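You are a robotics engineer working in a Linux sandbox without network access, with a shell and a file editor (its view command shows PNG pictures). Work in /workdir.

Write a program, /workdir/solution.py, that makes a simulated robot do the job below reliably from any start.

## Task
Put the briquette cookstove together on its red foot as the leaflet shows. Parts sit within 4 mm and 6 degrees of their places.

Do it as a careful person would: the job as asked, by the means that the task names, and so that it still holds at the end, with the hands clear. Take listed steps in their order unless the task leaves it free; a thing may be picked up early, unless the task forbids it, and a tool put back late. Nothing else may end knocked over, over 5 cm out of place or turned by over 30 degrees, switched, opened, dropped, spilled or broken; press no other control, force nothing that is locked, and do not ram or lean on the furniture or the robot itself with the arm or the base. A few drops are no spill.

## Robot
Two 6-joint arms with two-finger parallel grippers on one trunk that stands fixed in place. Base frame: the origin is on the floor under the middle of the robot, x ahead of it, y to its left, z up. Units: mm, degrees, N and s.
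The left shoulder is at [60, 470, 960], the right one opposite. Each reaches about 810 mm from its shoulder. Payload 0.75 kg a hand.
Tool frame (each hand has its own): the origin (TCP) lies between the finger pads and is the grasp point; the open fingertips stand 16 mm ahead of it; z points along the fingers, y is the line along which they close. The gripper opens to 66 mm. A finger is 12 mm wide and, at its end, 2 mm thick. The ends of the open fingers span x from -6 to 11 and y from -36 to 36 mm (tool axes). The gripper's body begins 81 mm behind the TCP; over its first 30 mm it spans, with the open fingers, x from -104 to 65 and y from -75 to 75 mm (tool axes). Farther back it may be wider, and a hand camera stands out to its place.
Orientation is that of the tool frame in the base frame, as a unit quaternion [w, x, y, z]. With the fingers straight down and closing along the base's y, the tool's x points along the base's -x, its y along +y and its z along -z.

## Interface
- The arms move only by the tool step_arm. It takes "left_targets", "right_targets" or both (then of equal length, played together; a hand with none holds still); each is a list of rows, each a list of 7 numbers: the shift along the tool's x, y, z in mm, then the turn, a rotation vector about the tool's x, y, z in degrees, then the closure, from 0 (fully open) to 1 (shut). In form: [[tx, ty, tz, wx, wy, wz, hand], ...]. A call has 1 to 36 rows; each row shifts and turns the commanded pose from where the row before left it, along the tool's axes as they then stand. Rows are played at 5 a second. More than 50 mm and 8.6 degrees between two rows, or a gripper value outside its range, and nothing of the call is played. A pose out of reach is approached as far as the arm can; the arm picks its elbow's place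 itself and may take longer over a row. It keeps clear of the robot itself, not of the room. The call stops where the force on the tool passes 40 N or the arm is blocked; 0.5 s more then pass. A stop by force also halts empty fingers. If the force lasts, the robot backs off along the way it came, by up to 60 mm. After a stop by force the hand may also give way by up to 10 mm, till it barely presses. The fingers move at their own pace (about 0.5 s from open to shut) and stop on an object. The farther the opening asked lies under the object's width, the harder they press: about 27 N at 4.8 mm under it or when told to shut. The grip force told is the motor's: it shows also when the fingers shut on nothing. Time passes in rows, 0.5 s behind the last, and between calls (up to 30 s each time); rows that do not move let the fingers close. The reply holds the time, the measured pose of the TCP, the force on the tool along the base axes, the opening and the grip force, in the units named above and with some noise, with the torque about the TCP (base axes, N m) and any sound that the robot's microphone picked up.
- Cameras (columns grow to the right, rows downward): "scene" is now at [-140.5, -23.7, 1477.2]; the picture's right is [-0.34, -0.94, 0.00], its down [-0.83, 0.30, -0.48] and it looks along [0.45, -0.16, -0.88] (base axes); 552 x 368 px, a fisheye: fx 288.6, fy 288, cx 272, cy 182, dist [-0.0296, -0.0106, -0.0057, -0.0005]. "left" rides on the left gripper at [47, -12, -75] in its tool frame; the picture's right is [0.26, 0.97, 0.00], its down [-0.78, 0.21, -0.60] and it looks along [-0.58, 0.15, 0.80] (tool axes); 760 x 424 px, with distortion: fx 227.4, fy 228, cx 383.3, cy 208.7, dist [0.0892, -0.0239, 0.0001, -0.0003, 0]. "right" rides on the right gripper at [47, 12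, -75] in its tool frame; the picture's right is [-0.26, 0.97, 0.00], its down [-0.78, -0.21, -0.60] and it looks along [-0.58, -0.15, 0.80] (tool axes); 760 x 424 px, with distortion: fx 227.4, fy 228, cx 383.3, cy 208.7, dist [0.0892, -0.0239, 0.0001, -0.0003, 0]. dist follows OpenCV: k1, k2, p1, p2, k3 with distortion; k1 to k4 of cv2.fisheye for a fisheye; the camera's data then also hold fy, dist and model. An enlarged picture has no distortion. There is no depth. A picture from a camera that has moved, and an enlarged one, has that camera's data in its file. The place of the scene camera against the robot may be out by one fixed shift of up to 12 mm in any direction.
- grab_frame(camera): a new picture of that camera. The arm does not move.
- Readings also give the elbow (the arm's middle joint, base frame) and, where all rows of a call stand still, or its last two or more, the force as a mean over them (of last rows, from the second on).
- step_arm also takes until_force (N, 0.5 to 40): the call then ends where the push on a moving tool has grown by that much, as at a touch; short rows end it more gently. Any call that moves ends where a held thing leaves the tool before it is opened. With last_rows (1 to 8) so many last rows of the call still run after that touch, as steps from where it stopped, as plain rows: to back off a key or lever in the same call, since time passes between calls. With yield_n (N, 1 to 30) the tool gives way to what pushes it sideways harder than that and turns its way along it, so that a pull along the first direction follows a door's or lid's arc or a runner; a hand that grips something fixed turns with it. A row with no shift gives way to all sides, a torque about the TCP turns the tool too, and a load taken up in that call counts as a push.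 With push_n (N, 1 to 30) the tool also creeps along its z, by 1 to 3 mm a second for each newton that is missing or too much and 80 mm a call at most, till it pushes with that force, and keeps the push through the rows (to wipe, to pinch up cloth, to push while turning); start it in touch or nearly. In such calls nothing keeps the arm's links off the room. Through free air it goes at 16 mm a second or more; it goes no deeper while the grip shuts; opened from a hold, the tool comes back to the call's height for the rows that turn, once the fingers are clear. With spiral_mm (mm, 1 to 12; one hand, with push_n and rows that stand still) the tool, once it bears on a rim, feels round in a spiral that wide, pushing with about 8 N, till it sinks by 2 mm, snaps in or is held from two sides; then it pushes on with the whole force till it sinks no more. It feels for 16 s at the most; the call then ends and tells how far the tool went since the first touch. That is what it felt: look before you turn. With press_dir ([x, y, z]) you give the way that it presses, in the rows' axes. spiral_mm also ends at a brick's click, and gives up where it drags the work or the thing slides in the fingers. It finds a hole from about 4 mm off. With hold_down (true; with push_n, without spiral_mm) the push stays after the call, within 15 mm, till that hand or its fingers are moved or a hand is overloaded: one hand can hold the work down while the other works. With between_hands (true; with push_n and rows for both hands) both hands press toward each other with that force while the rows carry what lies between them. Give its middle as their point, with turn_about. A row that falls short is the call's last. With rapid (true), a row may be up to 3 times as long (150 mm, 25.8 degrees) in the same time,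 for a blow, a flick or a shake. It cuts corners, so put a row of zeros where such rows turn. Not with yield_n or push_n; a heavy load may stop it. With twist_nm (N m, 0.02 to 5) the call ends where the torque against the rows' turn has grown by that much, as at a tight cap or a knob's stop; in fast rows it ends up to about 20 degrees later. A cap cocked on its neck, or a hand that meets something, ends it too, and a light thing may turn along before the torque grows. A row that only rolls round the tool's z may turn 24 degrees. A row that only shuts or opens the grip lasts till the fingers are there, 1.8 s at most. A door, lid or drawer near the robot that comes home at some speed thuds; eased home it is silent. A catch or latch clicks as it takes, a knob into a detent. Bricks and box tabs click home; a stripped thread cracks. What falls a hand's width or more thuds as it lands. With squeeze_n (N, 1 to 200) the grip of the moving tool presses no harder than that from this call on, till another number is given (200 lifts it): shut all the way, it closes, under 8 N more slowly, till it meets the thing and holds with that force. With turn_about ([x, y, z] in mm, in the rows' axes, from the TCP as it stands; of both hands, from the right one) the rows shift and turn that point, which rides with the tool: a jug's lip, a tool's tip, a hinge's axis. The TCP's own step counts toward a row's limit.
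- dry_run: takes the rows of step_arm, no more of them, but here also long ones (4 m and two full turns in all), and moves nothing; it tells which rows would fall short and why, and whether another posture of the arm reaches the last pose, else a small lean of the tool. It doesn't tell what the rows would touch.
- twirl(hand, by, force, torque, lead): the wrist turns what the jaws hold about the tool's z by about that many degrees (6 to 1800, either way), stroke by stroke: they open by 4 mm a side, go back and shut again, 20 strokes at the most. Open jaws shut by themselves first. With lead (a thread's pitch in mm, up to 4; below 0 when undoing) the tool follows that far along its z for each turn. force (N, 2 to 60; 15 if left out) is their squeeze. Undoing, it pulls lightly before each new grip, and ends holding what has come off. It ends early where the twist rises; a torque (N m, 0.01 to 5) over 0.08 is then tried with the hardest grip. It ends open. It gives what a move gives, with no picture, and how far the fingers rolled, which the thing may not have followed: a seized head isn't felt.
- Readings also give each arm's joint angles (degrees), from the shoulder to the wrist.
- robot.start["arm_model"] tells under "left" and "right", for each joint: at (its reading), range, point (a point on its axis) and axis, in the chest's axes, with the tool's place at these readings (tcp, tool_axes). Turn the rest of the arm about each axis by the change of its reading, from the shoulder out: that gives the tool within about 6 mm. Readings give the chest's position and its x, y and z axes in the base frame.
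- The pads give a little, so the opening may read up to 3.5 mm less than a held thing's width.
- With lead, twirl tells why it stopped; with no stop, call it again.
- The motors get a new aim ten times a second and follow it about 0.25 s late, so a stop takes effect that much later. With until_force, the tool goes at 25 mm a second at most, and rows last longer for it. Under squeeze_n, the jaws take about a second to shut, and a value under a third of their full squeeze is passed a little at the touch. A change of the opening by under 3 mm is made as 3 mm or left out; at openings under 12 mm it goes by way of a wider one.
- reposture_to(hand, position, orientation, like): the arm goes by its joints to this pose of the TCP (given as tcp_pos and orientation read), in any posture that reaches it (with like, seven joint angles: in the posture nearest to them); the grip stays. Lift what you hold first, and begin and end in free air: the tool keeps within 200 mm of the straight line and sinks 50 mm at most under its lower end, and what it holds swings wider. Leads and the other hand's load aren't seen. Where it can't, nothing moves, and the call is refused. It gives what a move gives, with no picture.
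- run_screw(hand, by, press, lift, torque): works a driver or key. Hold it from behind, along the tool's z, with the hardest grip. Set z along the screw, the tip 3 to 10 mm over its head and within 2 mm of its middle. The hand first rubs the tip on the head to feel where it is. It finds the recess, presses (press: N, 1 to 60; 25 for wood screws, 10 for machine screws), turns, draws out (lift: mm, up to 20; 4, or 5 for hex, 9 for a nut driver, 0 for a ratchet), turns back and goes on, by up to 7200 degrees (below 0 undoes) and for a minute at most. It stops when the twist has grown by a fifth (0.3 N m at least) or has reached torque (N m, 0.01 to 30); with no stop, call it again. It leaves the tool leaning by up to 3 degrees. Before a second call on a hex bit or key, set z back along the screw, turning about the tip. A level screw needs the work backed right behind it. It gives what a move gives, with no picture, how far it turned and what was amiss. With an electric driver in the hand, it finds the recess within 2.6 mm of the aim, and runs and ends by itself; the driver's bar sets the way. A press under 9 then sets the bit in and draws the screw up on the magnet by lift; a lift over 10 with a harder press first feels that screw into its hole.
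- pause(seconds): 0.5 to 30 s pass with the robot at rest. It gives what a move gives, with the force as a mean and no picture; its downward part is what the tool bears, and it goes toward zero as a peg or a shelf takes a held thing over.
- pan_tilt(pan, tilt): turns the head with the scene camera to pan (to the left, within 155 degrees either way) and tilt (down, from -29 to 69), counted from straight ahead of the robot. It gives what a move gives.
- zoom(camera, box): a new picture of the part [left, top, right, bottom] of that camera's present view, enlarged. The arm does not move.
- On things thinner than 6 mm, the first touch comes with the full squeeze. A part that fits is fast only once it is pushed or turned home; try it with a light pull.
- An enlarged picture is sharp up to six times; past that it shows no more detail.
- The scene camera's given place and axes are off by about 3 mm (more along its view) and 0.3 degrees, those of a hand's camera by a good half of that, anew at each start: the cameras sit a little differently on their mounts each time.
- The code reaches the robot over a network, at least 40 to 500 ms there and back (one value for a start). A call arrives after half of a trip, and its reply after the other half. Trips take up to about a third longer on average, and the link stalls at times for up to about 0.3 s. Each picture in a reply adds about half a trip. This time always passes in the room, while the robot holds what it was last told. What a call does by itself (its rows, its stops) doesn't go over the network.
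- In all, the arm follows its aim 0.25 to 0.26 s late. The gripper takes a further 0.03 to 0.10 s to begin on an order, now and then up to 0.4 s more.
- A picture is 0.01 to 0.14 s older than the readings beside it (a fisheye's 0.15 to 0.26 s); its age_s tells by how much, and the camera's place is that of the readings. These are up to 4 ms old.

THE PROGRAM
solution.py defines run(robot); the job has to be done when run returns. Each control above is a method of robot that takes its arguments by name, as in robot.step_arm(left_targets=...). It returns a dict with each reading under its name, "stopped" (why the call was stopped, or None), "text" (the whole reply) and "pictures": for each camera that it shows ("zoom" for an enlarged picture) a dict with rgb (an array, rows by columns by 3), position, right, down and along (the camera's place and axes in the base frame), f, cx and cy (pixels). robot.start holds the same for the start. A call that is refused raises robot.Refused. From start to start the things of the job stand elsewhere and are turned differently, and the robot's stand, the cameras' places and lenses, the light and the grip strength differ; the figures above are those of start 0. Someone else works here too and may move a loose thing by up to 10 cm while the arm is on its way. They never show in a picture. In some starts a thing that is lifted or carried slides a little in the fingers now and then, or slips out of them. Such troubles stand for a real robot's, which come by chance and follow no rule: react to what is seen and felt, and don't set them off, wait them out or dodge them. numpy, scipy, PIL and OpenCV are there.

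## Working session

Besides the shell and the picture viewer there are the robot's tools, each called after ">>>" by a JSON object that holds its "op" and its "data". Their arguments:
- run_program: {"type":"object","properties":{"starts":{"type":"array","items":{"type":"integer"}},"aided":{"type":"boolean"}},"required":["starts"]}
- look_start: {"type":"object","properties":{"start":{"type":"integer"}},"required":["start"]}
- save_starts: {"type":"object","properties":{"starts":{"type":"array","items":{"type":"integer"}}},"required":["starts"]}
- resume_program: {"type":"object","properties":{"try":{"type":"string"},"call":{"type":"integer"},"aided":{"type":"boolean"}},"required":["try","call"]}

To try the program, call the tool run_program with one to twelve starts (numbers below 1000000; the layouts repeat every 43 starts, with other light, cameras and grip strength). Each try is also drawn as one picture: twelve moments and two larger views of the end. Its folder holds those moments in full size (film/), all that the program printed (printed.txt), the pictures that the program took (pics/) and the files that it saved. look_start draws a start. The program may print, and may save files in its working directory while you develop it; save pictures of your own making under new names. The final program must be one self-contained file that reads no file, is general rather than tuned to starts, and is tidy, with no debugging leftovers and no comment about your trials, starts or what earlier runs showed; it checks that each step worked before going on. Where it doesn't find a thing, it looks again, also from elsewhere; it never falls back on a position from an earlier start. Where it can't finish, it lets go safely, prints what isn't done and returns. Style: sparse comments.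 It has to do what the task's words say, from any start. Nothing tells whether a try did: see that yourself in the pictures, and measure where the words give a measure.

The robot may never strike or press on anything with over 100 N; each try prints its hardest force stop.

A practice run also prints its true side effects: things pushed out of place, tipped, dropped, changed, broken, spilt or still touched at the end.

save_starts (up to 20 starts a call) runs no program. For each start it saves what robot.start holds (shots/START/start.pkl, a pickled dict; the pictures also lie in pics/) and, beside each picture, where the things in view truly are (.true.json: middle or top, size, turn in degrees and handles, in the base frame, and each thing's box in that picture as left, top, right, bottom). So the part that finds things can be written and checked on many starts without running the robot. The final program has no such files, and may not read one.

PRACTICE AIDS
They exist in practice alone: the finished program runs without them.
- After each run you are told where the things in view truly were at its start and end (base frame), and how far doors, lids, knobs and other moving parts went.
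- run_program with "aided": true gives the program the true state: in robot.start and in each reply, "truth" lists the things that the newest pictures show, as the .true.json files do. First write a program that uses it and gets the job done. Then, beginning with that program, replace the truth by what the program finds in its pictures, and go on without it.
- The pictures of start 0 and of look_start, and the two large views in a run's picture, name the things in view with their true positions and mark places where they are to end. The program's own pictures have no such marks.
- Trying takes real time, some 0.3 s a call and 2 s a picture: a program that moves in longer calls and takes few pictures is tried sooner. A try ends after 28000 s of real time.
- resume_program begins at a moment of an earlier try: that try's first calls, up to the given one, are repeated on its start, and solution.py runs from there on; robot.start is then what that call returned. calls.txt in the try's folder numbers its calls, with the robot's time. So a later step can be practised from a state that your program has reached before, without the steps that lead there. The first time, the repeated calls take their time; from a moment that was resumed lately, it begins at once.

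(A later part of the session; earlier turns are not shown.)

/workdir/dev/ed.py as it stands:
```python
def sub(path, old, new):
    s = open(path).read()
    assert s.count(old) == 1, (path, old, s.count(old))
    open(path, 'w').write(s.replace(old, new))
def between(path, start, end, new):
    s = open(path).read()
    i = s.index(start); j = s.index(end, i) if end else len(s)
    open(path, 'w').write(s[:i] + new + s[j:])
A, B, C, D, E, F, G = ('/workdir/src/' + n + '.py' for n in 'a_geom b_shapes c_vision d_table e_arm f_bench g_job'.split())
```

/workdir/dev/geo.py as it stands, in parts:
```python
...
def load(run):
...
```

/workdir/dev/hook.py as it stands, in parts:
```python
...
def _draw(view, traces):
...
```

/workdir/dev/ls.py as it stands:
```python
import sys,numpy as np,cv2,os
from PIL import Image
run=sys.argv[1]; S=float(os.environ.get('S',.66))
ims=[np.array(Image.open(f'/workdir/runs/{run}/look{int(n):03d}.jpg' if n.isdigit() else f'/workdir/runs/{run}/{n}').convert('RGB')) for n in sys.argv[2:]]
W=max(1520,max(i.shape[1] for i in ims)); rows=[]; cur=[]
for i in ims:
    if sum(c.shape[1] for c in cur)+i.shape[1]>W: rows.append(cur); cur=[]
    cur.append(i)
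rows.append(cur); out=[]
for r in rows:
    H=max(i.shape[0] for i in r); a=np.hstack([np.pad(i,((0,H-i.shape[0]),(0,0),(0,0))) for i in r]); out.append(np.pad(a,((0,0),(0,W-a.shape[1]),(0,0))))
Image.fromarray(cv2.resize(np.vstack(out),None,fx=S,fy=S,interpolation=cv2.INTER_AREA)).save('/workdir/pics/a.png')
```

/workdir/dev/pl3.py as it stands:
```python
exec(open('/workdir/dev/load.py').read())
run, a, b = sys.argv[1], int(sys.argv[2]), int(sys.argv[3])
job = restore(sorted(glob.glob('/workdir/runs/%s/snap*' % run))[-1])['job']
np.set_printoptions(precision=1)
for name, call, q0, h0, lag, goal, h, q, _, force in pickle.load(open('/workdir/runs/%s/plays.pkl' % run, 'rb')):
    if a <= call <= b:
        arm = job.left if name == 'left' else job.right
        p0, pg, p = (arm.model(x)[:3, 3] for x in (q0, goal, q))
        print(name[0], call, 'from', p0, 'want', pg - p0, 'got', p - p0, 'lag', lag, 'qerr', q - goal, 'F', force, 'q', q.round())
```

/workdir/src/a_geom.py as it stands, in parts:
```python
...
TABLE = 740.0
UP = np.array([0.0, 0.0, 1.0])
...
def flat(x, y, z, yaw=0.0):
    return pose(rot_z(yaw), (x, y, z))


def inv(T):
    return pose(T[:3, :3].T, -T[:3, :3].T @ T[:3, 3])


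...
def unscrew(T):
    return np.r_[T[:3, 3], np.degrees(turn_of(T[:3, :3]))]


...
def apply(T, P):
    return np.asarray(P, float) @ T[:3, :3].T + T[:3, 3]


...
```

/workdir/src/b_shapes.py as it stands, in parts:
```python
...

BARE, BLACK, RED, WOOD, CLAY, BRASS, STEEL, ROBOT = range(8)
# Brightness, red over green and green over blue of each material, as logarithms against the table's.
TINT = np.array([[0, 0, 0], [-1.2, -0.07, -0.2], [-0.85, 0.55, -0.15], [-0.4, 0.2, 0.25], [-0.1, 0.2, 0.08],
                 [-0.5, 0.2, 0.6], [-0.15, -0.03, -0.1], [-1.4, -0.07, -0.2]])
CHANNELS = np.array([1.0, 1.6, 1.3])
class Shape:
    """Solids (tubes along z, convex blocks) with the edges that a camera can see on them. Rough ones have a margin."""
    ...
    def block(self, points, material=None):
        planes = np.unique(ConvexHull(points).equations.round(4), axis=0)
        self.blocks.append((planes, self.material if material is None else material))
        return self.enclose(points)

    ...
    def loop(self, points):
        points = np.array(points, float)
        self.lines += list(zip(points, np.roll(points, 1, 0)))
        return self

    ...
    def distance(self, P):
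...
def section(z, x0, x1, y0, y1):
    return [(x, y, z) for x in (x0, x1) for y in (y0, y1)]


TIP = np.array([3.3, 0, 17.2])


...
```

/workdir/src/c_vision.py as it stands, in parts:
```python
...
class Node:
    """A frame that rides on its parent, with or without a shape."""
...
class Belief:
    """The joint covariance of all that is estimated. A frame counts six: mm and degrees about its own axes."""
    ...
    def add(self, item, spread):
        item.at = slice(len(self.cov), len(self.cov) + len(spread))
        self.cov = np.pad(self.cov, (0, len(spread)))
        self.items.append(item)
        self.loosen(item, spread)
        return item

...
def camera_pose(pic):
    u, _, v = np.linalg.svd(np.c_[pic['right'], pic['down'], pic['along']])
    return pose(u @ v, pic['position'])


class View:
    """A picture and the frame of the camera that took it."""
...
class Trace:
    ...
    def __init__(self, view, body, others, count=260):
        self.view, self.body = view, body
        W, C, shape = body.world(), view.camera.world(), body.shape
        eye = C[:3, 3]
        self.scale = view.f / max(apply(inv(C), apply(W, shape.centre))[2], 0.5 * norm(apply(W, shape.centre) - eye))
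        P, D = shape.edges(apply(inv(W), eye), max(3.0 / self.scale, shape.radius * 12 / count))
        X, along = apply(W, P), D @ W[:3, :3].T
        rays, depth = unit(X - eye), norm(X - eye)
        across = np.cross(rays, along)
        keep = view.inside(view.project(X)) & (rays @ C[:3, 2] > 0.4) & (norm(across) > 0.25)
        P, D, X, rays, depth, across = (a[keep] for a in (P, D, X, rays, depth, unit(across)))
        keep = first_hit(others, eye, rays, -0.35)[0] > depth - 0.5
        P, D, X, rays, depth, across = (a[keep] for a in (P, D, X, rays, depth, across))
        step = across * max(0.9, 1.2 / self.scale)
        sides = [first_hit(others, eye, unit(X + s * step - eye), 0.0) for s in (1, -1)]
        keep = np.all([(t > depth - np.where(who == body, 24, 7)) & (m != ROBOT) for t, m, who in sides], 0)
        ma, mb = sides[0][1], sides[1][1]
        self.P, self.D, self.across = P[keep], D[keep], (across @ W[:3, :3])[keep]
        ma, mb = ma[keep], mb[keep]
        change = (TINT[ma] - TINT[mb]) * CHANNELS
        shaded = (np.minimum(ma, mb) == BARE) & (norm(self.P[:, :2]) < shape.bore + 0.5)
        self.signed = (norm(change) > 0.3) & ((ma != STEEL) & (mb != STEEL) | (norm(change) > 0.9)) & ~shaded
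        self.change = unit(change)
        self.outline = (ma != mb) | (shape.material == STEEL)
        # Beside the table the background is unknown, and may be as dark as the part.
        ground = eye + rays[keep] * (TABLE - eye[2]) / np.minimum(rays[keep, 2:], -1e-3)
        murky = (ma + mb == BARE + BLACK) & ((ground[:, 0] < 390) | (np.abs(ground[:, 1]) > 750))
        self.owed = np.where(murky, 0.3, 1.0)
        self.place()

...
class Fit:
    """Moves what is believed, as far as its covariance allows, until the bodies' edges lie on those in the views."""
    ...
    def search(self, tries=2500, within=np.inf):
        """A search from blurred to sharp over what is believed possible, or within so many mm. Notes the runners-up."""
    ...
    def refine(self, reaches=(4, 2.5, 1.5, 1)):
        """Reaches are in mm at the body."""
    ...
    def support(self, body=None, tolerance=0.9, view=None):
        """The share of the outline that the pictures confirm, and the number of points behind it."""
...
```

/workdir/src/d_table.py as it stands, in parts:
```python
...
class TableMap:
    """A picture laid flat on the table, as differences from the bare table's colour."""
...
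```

View /workdir/pics/a.png

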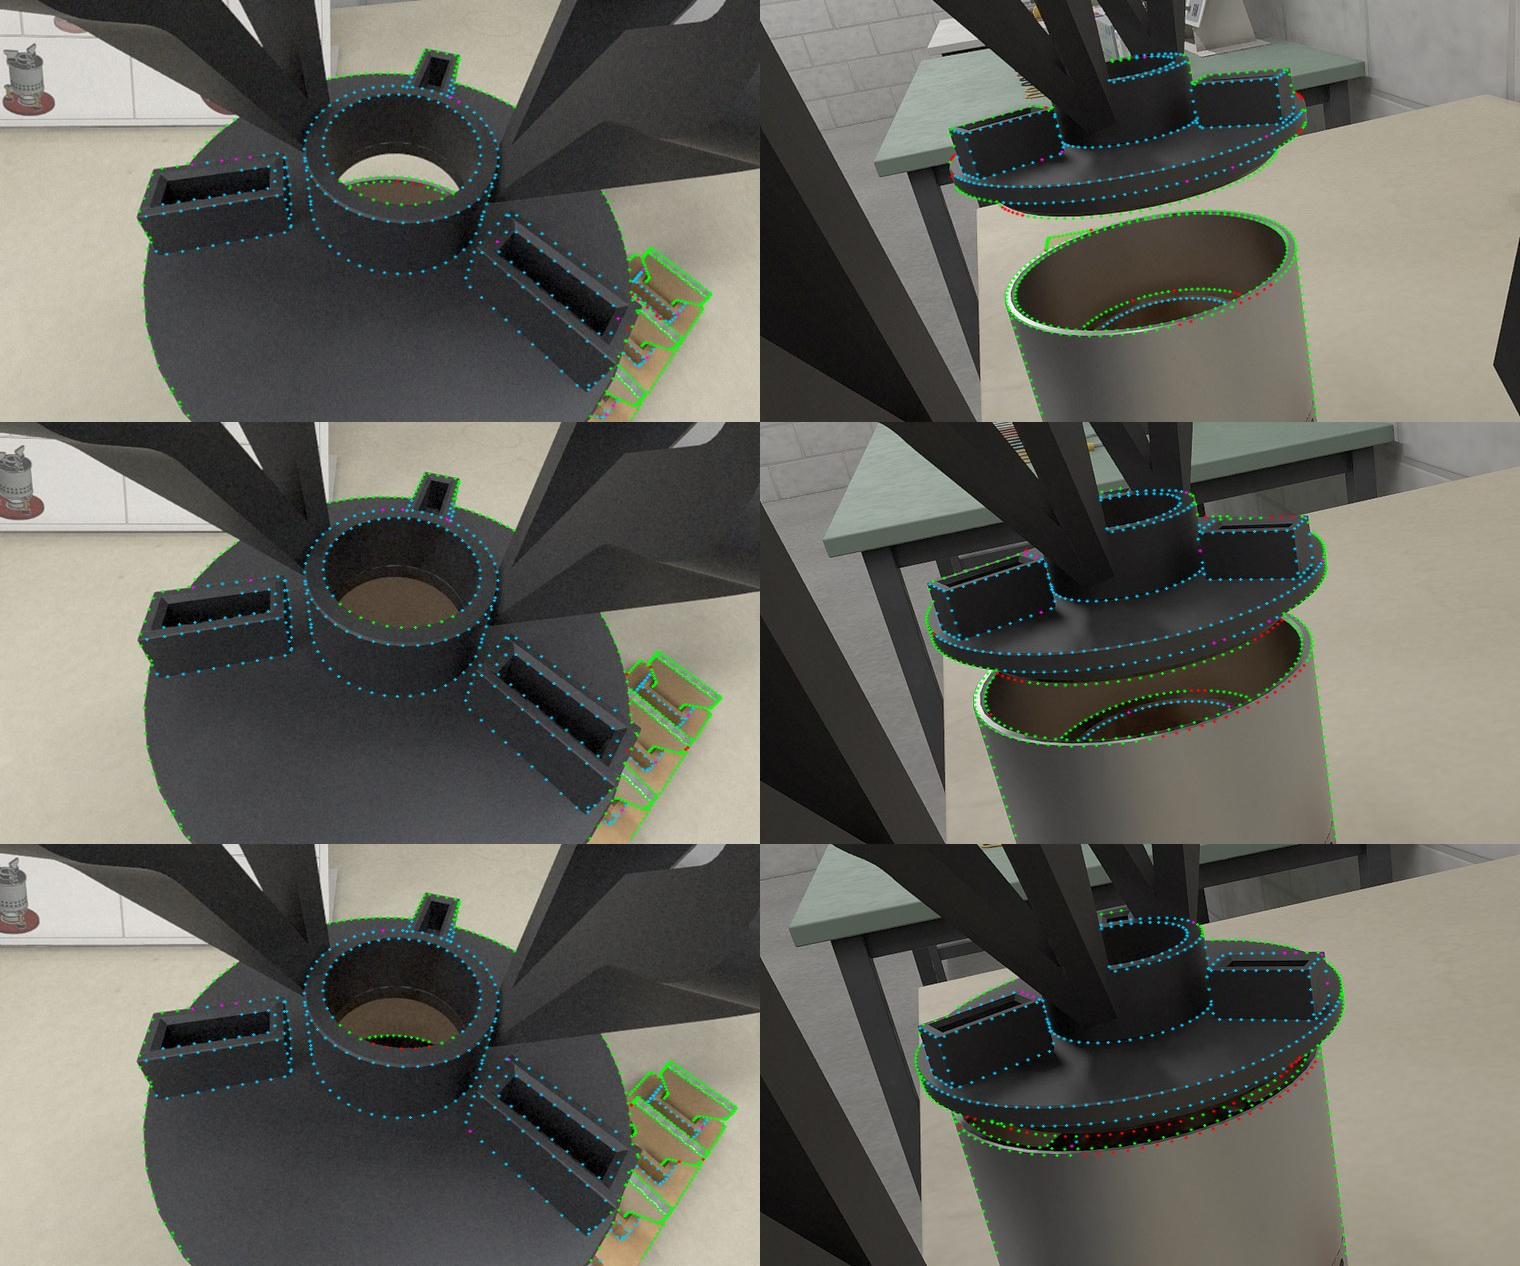

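```bash
cd /workdir && export OMP_NUM_THREADS=1 OPENBLAS_NUM_THREADS=1 && python dev/pl3.py 024_start58 460 471; S=1 python dev/ls.py 024_start58 99 103; grep -h "released ring" runs/02[34]_start*/log.txt | awk '{print $(NF-1)}' | tr '\n' ' '
```

```text
r 462 from [421.7  23.4 951.9] want [-0.   0.2 -3.6] got [-1.1  1.1 -3.9] lag [ 0.1 -1.   0.4 -0.2 -0.7  0.1] qerr [ 0.1  0.1 -0.2  0.1  0.2  0. ] F [-0.5  1.7  1.6] q [ 61.  41.  53. -22.  67.  40.]
r 463 from [420.6  24.4 948. ] want [ 1.1 -0.8 -3.6] got [ 0.2 -1.  -5.2] lag [-0.  -1.1  0.5 -0.3 -0.9  0.1] qerr [ 0.  -0.   0.3  0.  -0.1  0. ] F [ 2.2  3.7 -0.1] q [ 61.  41.  54. -22.  66.  41.]
r 464 from [420.8  23.4 942.8] want [ 0.8  0.1 -3.6] got [ 1.1  1.  -2.7] lag [-0.  -1.1  0.4 -0.3 -0.8  0.1] qerr [-0.  -0.  -0.1  0.1 -0.2 -0. ] F [1.8 7.1 8.8] q [ 61.  41.  55. -22.  65.  41.]
r 467 from [422.5  24.5 940.1] want [0. 0. 0.] got [-0.  -1.3 -2.4] lag [ 0.1 -1.   0.4 -0.2 -0.7  0.1] qerr [-0.1 -0.2  0.8 -0.1 -0.6  0.2] F [ 3.   4.3 -3. ] q [ 61.  41.  56. -22.  64.  41.]
r 469 from [426.1  20.5 939.3] want [ 0.  0. 41.] got [ 0.8 -0.4 42. ] lag [ 0.1 -1.   0.4 -0.2 -0.7  0.1] qerr [-0.2 -0.4  0.5  0.2 -0.6 -0.3] F [ 1.1  2.1 -4. ] q [ 61.  40.  50. -22.  70.  38.]
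-2.8] -3.5] 0.4] 0.3] 0.4] 0.6] ] 0.2] -0.3] -0.8] ] 0.6] -0.2] 0.1] ] -2.2] -0.1] 0.2] ] -0.4] ] 0.3] 0.6] -0.9] -0.7] 0.5] -0.4] ] -0.2] -0.7] -0.7] -2.1] -1.6] 1.1] 1.3] 1.3] ] 10.7] -0.1] -0.4] 1.1] 1.9] 
```

View /workdir/pics/a.png

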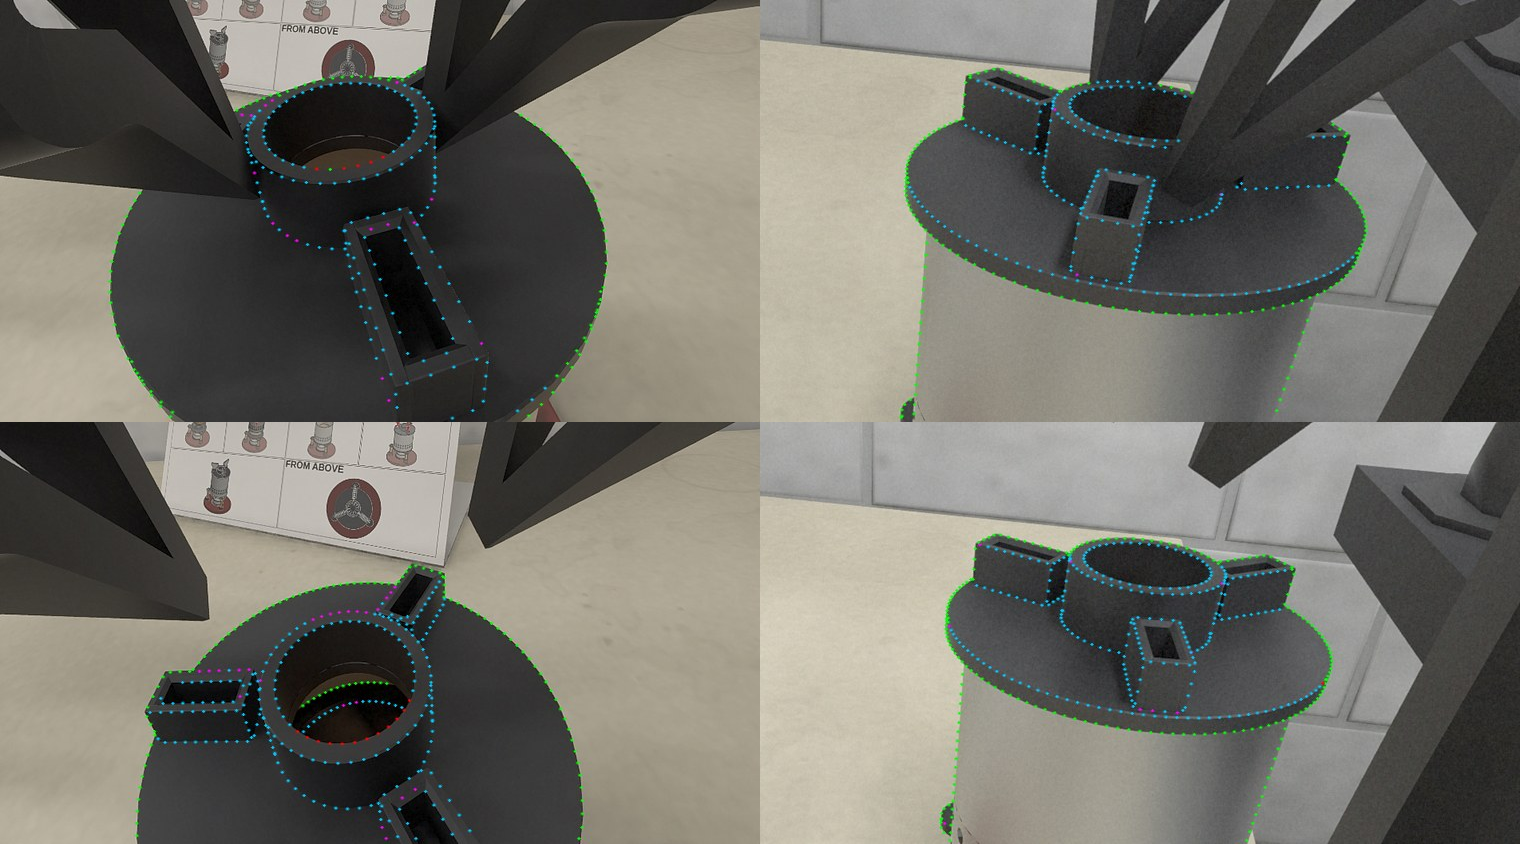

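```bash
cd /workdir && export OMP_NUM_THREADS=1 OPENBLAS_NUM_THREADS=1 && python - <<'EOF'
exec(open('/workdir/dev/ed.py').read())
# shapes
sub(B, "BARE, BLACK, RED, WOOD, CLAY, BRASS, STEEL, ROBOT = range(8)", "BARE, BLACK, RED, WOOD, CLAY, BRASS, STEEL, PAPER, ROBOT = range(9)")
sub(B, "[-0.15, -0.03, -0.1], [-1.4, -0.07, -0.2]])", "[-0.15, -0.03, -0.1], [0.15, -0.05, -0.18], [-1.4, -0.07, -0.2]])")
sub(B, '''TIP = np.array([3.3, 0, 17.2])
''', '''def make_leaflet():
    sheet = np.array([(0, 210, 0), (0, -210, 0), (LEAN, -210, 265), (LEAN, 210, 265)])
    return Shape(PAPER, 8.0).loop(sheet).block(np.vstack([sheet, sheet[:2] + (193, 0, 0)]))


def make_platform():
    """The robot's own deck, of which the arms keep clear by themselves."""
    return Shape(ROBOT, 18.0).block(np.array(section(600, -200, 180, -620, 620) + section(820, -200, 180, -620, 620)))


LEAN = 100
TIP = np.array([3.3, 0, 17.2])
''')
# shadow under an overhang
between(C, "        # Beside the table the background is unknown", "        self.owed =", '''        # Beside the table, and in the shadow under a rim, the background may be as dark as the part.
        ground = eye + rays[keep] * (TABLE - eye[2]) / np.minimum(rays[keep, 2:], -1e-3)
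        shadow = shape.distance(apply(inv(W), ground + 10 * UP)) < -0.5
        murky = (ma + mb == BARE + BLACK) & ((ground[:, 0] < 390) | (np.abs(ground[:, 1]) > 750) | shadow)
''')
EOF
cat > dev/lf2.py <<'EOF'
exec(open('/workdir/dev/load.py').read())
import re
ims = []; seen = set()
for run in sorted(os.path.basename(r) for r in glob.glob('/workdir/runs/02[234]_start*')):
    n = int(run.split('start')[1]) % 43
    if n in seen: continue
    seen.add(n)
    files = sorted(glob.glob('/workdir/runs/%s/pics/*_scene.png' % run))
    pics = [dict(json.load(open(f[:-3] + 'json')), rgb=np.array(Image.open(f).convert('RGB'))) for f in files[:12]]
    pic = [p for p in pics if abs(p['along'][1]) < .03][1]
    view = View(pic, Node('scene', camera_pose(pic))); table = TableMap(view, []); txt = ''
    for LEAN in eval(sys.argv[1]):
        b = Belief(); leaf = b.add(Node('leaflet', flat(table.edge + 445, 0, TABLE), None, make_leaflet()), (30, 90, 0, 0, 0, 8))
        f = Fit(b, [view], [leaf], [leaf]).search().refine((12, 6, 3)); txt += ' | %.2f %s' % (f.support()[0], (unscrew(leaf.T) - (table.edge, 0, 0, 0, 0, 0))[[0, 1, 5]])
    print(n, table.edge, txt); ims.append(_draw(view, f.traces)[40:200, 150:400])
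sheet(ims)
EOF
python dev/lf2.py "(70,134,100)"
```

```text
13 272.0  | 0.62 [504.3 -88.5   2.9] | 0.85 [463.5 -65.9  -7.5] | 0.86 [465.6 -65.3  -8.3]
17 336.0  | 0.71 [466.5  -0.2   3.3] | 0.96 [462.1  -0.7   3.1] | 0.92 [463.4   0.2   2.8]
20 336.0  | 0.76 [450.9 -20.9   2.8] | 0.92 [448.1 -21.7   2.3] | 0.94 [450.1 -20.    2.2]
21 284.0  | 0.60 [461.2 -40.7  -1.3] | 0.91 [443.2 -47.7   3.8] | 0.88 [445.5 -46.7   3.6]
22 380.0  | 0.64 [475.4 -17.7 -15.1] | 0.98 [461.6 -19.4 -10.2] | 0.86 [462.3 -19.1 -11.1]
23 316.0  | 0.63 [472.5  69.6  -9.9] | 0.92 [467.1  69.9  -7.1] | 0.86 [468.5  69.6  -8.2]
24 316.0  | 0.64 [ 446.  -132.6   -4.6] | 0.94 [ 420.4 -128.6   -6.1] | 0.84 [ 421.1 -128.1   -6.4]
25 240.0  | 0.59 [446.1 -67.3  -3.3] | 0.92 [430.5 -72.8   1.9] | 0.83 [432.6 -72.4   1.8]
26 376.0  | 0.64 [459.3 -13.7 -11.5] | 0.97 [443.2 -17.4  -6.3] | 0.89 [444.4 -16.9  -7. ]
27 376.0  | 0.72 [453.1   9.   -4.8] | 0.86 [448.5   7.5  -3.1] | 0.89 [449.7   8.4  -3.9]
3 280.0  | 0.49 [435.8 146.7 -10.5] | 0.93 [430.9 148.5  -8.2] | 0.81 [432.3 147.4  -9. ]
8 272.0  | 0.46 [475.2  11.    0. ] | 0.84 [455.6  12.9  -1. ] | 0.83 [457.7  13.9  -1.7]
0 336.0  | 0.57 [473.9  64.8 -12.6] | 0.96 [464.2  64.5  -8.5] | 0.87 [465.2  64.2  -9.6]
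1 268.0  | 0.69 [453.8  44.8  -7.8] | 0.92 [451.6  44.6  -7.2] | 0.84 [453.4  44.8  -8.1]
2 312.0  | 0.62 [462.4  30.6  13.1] | 0.95 [437.9  24.7  13.8] | 0.85 [438.6  25.5  14. ]
28 280.0  | 0.55 [ 450.9 -115.9  -15.4] | 0.92 [ 435.5 -122.8   -8.5] | 0.90 [ 438.  -122.5   -9. ]
29 264.0  | 0.59 [ 460.1 -128.2    0.3] | 0.85 [ 437.6 -121.5   -4.4] | 0.65 [ 452.3 -131.8    1.2]
4 320.0  | 0.62 [ 491.9 -121.4   -0.5] | 0.92 [ 464.6 -116.2   -3.7] | 0.72 [ 478.7 -127.5    2.3]
5 364.0  | 0.67 [423.4 109.  -10.3] | 0.92 [420.5 110.8  -8.5] | 0.86 [421.5 110.3  -9.8]
6 260.0  | 0.61 [449.4  48.6 -10.8] | 0.88 [433.4  45.2  -5.8] | 0.82 [433.5  45.8  -6.1]
7 240.0  | 0.52 [419.8 -59.2  -2.1] | 0.92 [396.3 -64.1   1.3] | 0.86 [399.6 -63.1   1.1]
9 264.0  | 0.71 [455.7 -70.5   6.6] | 0.93 [452.3 -70.8   5.6] | 0.87 [454.5 -69.8   5.9]
10 324.0  | 0.58 [477.  -38.4  -3. ] | 0.92 [460.  -45.6   2.4] | 0.90 [462.  -45.    2.6]
11 276.0  | 0.46 [ 466.  -225.7    5.8] | 0.82 [ 435.4 -230.     5.3] | 0.73 [ 438.3 -227.     5.8]
12 316.0  | 0.63 [470.3 -95.    1.9] | 0.95 [464.9 -94.4   0.3] | 0.86 [467.1 -94.    0.6]
14 268.0  | 0.62 [ 465.4 -198.4   -4. ] | 0.87 [ 431.9 -196.8   -4.4] | 0.83 [ 434.4 -196.3   -4.2]
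15 336.0  | 0.39 [459.4 180.4 -21. ] | 0.79 [455.3 184.  -16.5] | 0.63 [453.7 179.6 -18.3]
16 360.0  | 0.66 [422.6  54.4 -17.8] | 0.99 [420.   58.3 -16.4] | 0.81 [420.5  56.5 -17.3]
18 372.0  | 0.46 [ 465.1 -120.7   14.2] | 0.97 [ 455.9 -124.6   11.6] | 0.82 [ 456.2 -122.    11.9]
19 268.0  | 0.61 [461.9  67.6  -9.3] | 0.91 [454.8  67.   -6.6] | 0.86 [456.6  67.1  -7.6]
```

```bash
cd /workdir && ls && wc -l src/*.py dev/hook.py dev/load.py && cat mk.sh && cat src/a_geom.py src/b_shapes.py
```

```text
bak
dev
lay.py
mk.sh
pics
runs
shots
solution.py
src
src_old
start0
   98 src/a_geom.py
  212 src/b_shapes.py
  386 src/c_vision.py
   49 src/d_table.py
  224 src/e_arm.py
  384 src/f_bench.py
  555 src/g_job.py
   95 dev/hook.py
   37 dev/load.py
 2040 total
#!/bin/bash
cd /workdir; cat src/[a-y]_*.py > solution.py
[ "$1" = final ] || cat dev/hook.py $@ >> solution.py
python -c "import ast;ast.parse(open('/workdir/solution.py').read())"
"""Assembles the ring briquette cookstove: all parts are located by fitting their edges in the cameras' pictures."""
from collections import Counter, namedtuple
from contextlib import suppress
from itertools import product

import cv2
import numpy as np
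from scipy.linalg import eigh
from scipy.spatial import ConvexHull
from scipy.spatial.transform import Rotation

TABLE = 740.0
UP = np.array([0.0, 0.0, 1.0])


# ---------------------------------------------------------------- geometry

def rotvec(v):
    return cv2.Rodrigues(np.asarray(v, float).reshape(3, 1))[0]


def turn_of(R):
    return Rotation.from_matrix(R).as_rotvec()


def rot_z(deg):
    c, s = np.cos(np.radians(deg)), np.sin(np.radians(deg))
    return np.array([[c, -s, 0], [s, c, 0], [0, 0, 1.0]])


def rot_y(deg):
    c, s = np.cos(np.radians(deg)), np.sin(np.radians(deg))
    return np.array([[c, 0, s], [0, 1.0, 0], [-s, 0, c]])


def pose(R=None, p=(0, 0, 0)):
    T = np.eye(4)
    T[:3, 3] = p
    if R is not None:
        T[:3, :3] = R
    return T


def flat(x, y, z, yaw=0.0):
    return pose(rot_z(yaw), (x, y, z))


def inv(T):
    return pose(T[:3, :3].T, -T[:3, :3].T @ T[:3, 3])


def screw(d):
    return pose(rotvec(np.radians(d[3:])), d[:3])


def unscrew(T):
    return np.r_[T[:3, 3], np.degrees(turn_of(T[:3, :3]))]


def adjoint(T):
    R = T[:3, :3]
    return np.block([[R, np.radians(np.cross(T[:3, 3], R.T).T)], [np.zeros((3, 3)), R]])


def apply(T, P):
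    return np.asarray(P, float) @ T[:3, :3].T + T[:3, 3]


def shifted(T, d):
    return pose(T[:3, :3], T[:3, 3] + d)


def yaw_of(T):
    return np.degrees(np.arctan2(T[1, 0] - T[0, 1], T[0, 0] + T[1, 1]))


def lean_of(T):
    return np.degrees(np.arccos(np.clip(T[2, 2], -1, 1)))


def bearing(d):
    return np.degrees(np.arctan2(d[1], d[0]))


def polar(r, deg, z=0.0):
    return np.array([r * np.cos(np.radians(deg)), r * np.sin(np.radians(deg)), z])


def wrap(deg, period=360.0):
    return (deg + period / 2) % period - period / 2


def unit(v):
    return v / (np.linalg.norm(v, axis=-1, keepdims=True) + 1e-12)


def norm(v):
    return np.linalg.norm(v, axis=-1)


# ---------------------------------------------------------------- shapes of the parts

BARE, BLACK, RED, WOOD, CLAY, BRASS, STEEL, PAPER, ROBOT = range(9)
# Brightness, red over green and green over blue of each material, as logarithms against the table's.
TINT = np.array([[0, 0, 0], [-1.2, -0.07, -0.2], [-0.85, 0.55, -0.15], [-0.4, 0.2, 0.25], [-0.1, 0.2, 0.08],
                 [-0.5, 0.2, 0.6], [-0.15, -0.03, -0.1], [0.15, -0.05, -0.18], [-1.4, -0.07, -0.2]])
CHANNELS = np.array([1.0, 1.6, 1.3])


class Shape:
    """Solids (tubes along z, convex blocks) with the edges that a camera can see on them. Rough ones have a margin."""

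    def __init__(self, material, margin=0.0):
        self.material, self.margin = material, margin
        self.tubes, self.blocks, self.rings, self.lines, self.walls = [], [], [], [], []
        self.corners, self.bore = np.zeros((0, 3)), 0

    def tube(self, outer, inner, z0, z1, at=(0, 0), material=None, rings=None, wall=True):
        self.tubes.append((at[0], at[1], outer, inner, z0, z1, self.material if material is None else material))
        self.bore = max(self.bore, inner * (not any(at)))
        if rings is None:
            rings = [(outer, z0), (outer, z1)] + ([(inner, z1)] if inner else [])
        self.rings += [(at[0], at[1], r, z) for r, z in rings]
        if wall:
            self.walls.append((at[0], at[1], outer, z0, z1))
        return self.enclose([polar(outer * 1.05, a, z) + [at[0], at[1], 0] for a in range(0, 360, 30) for z in (z0, z1)])

    def block(self, points, material=None):
        planes = np.unique(ConvexHull(points).equations.round(4), axis=0)
        self.blocks.append((planes, self.material if material is None else material))
        return self.enclose(points)

    def box(self, size, z0, z1, T=np.eye(4)):
        x, y = size[0] / 2, size[1] / 2
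        low, high = (apply(T, [(x, y, z), (-x, y, z), (-x, -y, z), (x, -y, z)]) for z in (z0, z1))
        self.lines += list(zip(low, high))
        return self.loop(low).loop(high).block(np.vstack([low, high]))

    def slot(self, size, z, T):
        x, y = size[0] / 2, size[1] / 2
        return self.loop(apply(T, [(x, y, z), (-x, y, z), (-x, -y, z), (x, -y, z)]))

    def loop(self, points):
        points = np.array(points, float)
        self.lines += list(zip(points, np.roll(points, 1, 0)))
        return self

    def enclose(self, points):
        self.corners = np.vstack([self.corners, points])
        self.centre = (self.corners.min(0) + self.corners.max(0)) / 2
        self.radius = norm(self.corners - self.centre).max()
        return self

    def edges(self, eye, gap):
        """Points along the edges and outlines as seen from eye, and their tangents."""
        P, D = [], []
        for x, y, r, z in self.rings:
            n = max(10, int(2 * np.pi * r / gap))
            a = (np.arange(n) + 0.5) * 2 * np.pi / n
            P.append(np.c_[x + r * np.cos(a), y + r * np.sin(a), np.full(n, z)])
            D.append(np.c_[-np.sin(a), np.cos(a), np.zeros(n)])
        lines = list(self.lines)
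        for x, y, r, z0, z1 in self.walls:
            d = eye[:2] - (x, y)
            if norm(d) > r * 1.02:
                for side in (1, -1):
                    p = polar(r, bearing(d) + side * np.degrees(np.arccos(r / norm(d)))) + [x, y, 0]
                    lines.append((p + z0 * UP, p + z1 * UP))
        for a, b in lines:
            n = max(1, int(norm(b - a) / gap))
            P.append(a + (b - a) * ((np.arange(n) + 0.5) / n)[:, None])
            D.append(np.tile(unit(b - a), (n, 1)))
        return np.vstack(P), np.vstack(D)

    def cast(self, eye, rays, swell=0.0):
        """Where along each ray it first meets the shape (swollen by so much), and the material there."""
        best, what = np.full(len(rays), np.inf), np.zeros(len(rays), int)

        def meet(t0, t1, material):
            t = np.where((t0 < t1) & (t0 > 0), t0, np.inf)
            what[t < best] = material
            np.minimum(best, t, out=best)

        dz = np.where(np.abs(rays[:, 2]) < 1e-9, 1e-9, rays[:, 2])
        aa = rays[:, 0] ** 2 + rays[:, 1] ** 2 + 1e-12
        for x, y, outer, inner, z0, z1, material in self.tubes:
            o, grow = eye[:2] - (x, y), self.margin if material == ROBOT else swell
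            mid = -(rays[:, :2] @ o) / aa
            miss = o @ o - mid ** 2 * aa
            half = np.sqrt(np.maximum((outer + grow) ** 2 - miss, 0) / aa)
            za, zb = (z0 - grow - eye[2]) / dz, (z1 + grow - eye[2]) / dz
            t0, t1 = np.maximum(np.minimum(za, zb), mid - half), np.minimum(np.maximum(za, zb), mid + half)
            if inner > max(grow, 0):
                hole = np.sqrt(np.maximum((inner - grow) ** 2 - miss, 0) / aa)
                meet(t0, np.minimum(t1, mid - hole), material)
                t0 = np.maximum(t0, mid + hole)
            meet(t0, t1, material)
        for planes, material in self.blocks:
            slope, grow = rays @ planes[:, :3].T, self.margin if material == ROBOT else swell
            slope[np.abs(slope) < 1e-9] = 1e-9
            t = (grow - planes[:, 3] - planes[:, :3] @ eye) / slope
            meet(np.where(slope < 0, t, -np.inf).max(1), np.where(slope > 0, t, np.inf).min(1), material)
        return best, what

    def distance(self, P):
        best = np.full(len(P), np.inf)
        for x, y, outer, inner, z0, z1, _ in self.tubes:
            r = np.hypot(P[:, 0] - x, P[:, 1] - y)
            a = np.maximum(r - outer, inner - r) if inner else r - outer
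            b = np.maximum(z0 - P[:, 2], P[:, 2] - z1)
            best = np.minimum(best, np.where((a > 0) & (b > 0), np.hypot(a, b), np.maximum(a, b)))
        for planes, _ in self.blocks:
            best = np.minimum(best, (P @ planes[:, :3].T + planes[:, 3]).max(1))
        return best

    def skin(self, gap):
        """Points spread over the surface."""
        axes = [np.arange(a - gap / 4, b + gap, gap) for a, b in zip(self.corners.min(0), self.corners.max(0))]
        P = np.stack(np.meshgrid(*axes), -1).reshape(-1, 3)
        P = P[np.abs(self.distance(P)) < 0.6 * gap]
        for _ in range(3):
            d = self.distance(P)
            P = P - d[:, None] * unit(np.stack([self.distance(P + 0.01 * e) - d for e in np.eye(3)], 1))
        return P


THIRDS = (0, 120, 240)
SOCKET_RADIUS, SLOT_RADIUS, RACK_PITCH = 60.2, 40.0, 48.0


def make_shapes():
    foot = Shape(RED).tube(80, 0, 0, 14.4, rings=[(80, 0.5), (80, 13.3)])
    foot.tube(34.1, 30.3, 14, 17.6, material=BLACK, rings=[(34.1, 14.7), (34.1, 17.5), (30.3, 16.8), (30.3, 15.3)], wall=False)
    grate = Shape(BLACK).tube(52, 0, 0, 5, wall=False).tube(45, 39.5, 15, 18, rings=[], wall=False)
    grate.tube(46.4, 38.1, 5, 15.7, rings=[(46.4, 5), (46.4, 15.7), (38.1, 15.4), (38.1, 5)])
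    ring = Shape(BLACK).tube(45.6, 40, 0, 8.5, rings=[(45.6, 0)], wall=False)
    ring.tube(56, 18, 8.5, 13.1, rings=[(56, 8.5), (56, 13.1)]).tube(22, 18, 13.1, 31)
    for a in THIRDS:
        at = polar(SOCKET_RADIUS, a)
        foot.tube(11, 6.3, 14, 32, at, BLACK, rings=[(11, 14.7), (11, 32), (6.1, 31.3)])
        grate.tube(11.4, 4.7, 0, 4.6, at)
        T = pose(rot_z(a), polar(SLOT_RADIUS, a))
        ring.box((26.6, 12.4), 13.1, 26, T).slot((22.5, 6.4), 25.3, T)
    rest = Shape(STEEL)
    half = [(10.1, 0), (10.1, 18.5), (21, 30.3), (21, 39.7)]
    outline = np.array(half + [(-x, z) for x, z in half[::-1]])
    faces = [np.c_[outline[:, 0], np.full(8, y), outline[:, 1]] for y in (-3, 3)]
    rest.loop(faces[0]).loop(faces[1]).lines.extend(zip(*faces))
    rest.block(np.vstack([f[1:7] for f in faces])).block(np.vstack([f[[0, 1, 6, 7]] for f in faces]))
    pillar = Shape(BRASS).tube(5.8, 0, 0, 50.7).tube(3.7, 0, 50.7, 62.3, rings=[])
    pillar.tube(2.6, 0, 62.3, 64, rings=[(2.5, 64)], wall=False)
    block = Shape(WOOD).box((55, 150), 0, 26)
    holder = Shape(WOOD).box((55, 150), 0, 10)
    for k in (-1, 0, 1):
        block.rings.append((0, k * RACK_PITCH, 7, 26))
        holder.box((32, 17.5), 10, 22, flat(0, k * RACK_PITCH, 0))
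    shapes = dict(
        foot=foot, grate=grate, ring=ring, rest=rest, block=block, holder=holder,
        cup=Shape(STEEL).tube(29, 26.2, 0, 22).tube(27, 0, 0, 3, rings=[], wall=False),
        pillar=pillar,
        liner=Shape(CLAY).tube(37, 29, 0, 72),
        jacket=Shape(STEEL).tube(50, 47, 0, 100))
    for shape in shapes.values():
        shape.points = shape.skin(np.clip(shape.radius / 9, 4, 8))
    return shapes


def section(z, x0, x1, y0, y1):
    return [(x, y, z) for x in (x0, x1) for y in (y0, y1)]


def make_leaflet():
    sheet = np.array([(0, 210, 0), (0, -210, 0), (LEAN, -210, 265), (LEAN, 210, 265)])
    return Shape(PAPER, 8.0).loop(sheet).block(np.vstack([sheet, sheet[:2] + (193, 0, 0)]))


def make_platform():
    """The robot's own deck, of which the arms keep clear by themselves."""
    return Shape(ROBOT, 18.0).block(np.array(section(600, -200, 180, -620, 620) + section(820, -200, 180, -620, 620)))


LEAN = 100
TIP = np.array([3.3, 0, 17.2])


def make_finger(side):
    """Only the pointed end is true to shape; it shows as a black part does."""
    end, neck, *stem = (np.multiply(section(*cut), (1, side, 1)) for cut in (
        (TIP[2], TIP[0] - 5, TIP[0] + 5, -0.1, 1.5), (-35, -20.3, 18.1, 5, 25.8),
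        (-37, -20, 17, 6.5, 26), (-47, -25, 26, 7.5, 33), (-54, -26, 24.5, 8.2, 33), (-59, -23, 18, 8.7, 33),
        (-60, -23, 18, 8.7, 31), (-81, -23, 18, 8.7, 31)))
    finger = Shape(BLACK, 2.0).block(np.vstack([end, neck])).loop(end[[0, 1, 3, 2]])
    finger.lines += zip(end, neck)
    finger.points = np.vstack([end, neck, finger.skin(4), Shape(ROBOT).block(np.vstack(stem[:4])).skin(9)])
    return finger.block(np.vstack(stem[:4]), ROBOT).block(np.vstack(stem[4:]), ROBOT)


def make_palm(side):
    palm = Shape(ROBOT, 8.0)
    for z0, z1, *rest in ((-81, -113, -24, 24, -78, 78), (-113, -220, -30, 30, -30, 30), (-88, -140, -106, -58, -23, 23),
                          (-115, -145, -60, -30, -15, 15), (-72, -100, 42, 67, *sorted((-side * 2, -side * 26)))):
        palm.block(np.array(section(z0, *rest) + section(z1, *rest)))
    palm.points = np.vstack([palm.corners, palm.skin(16)])
    return palm


def make_link(length, radius):
    link = Shape(ROBOT, 12.0).tube(radius, 0, -20, length + 20)
    link.points = link.skin(30)
    return link
```

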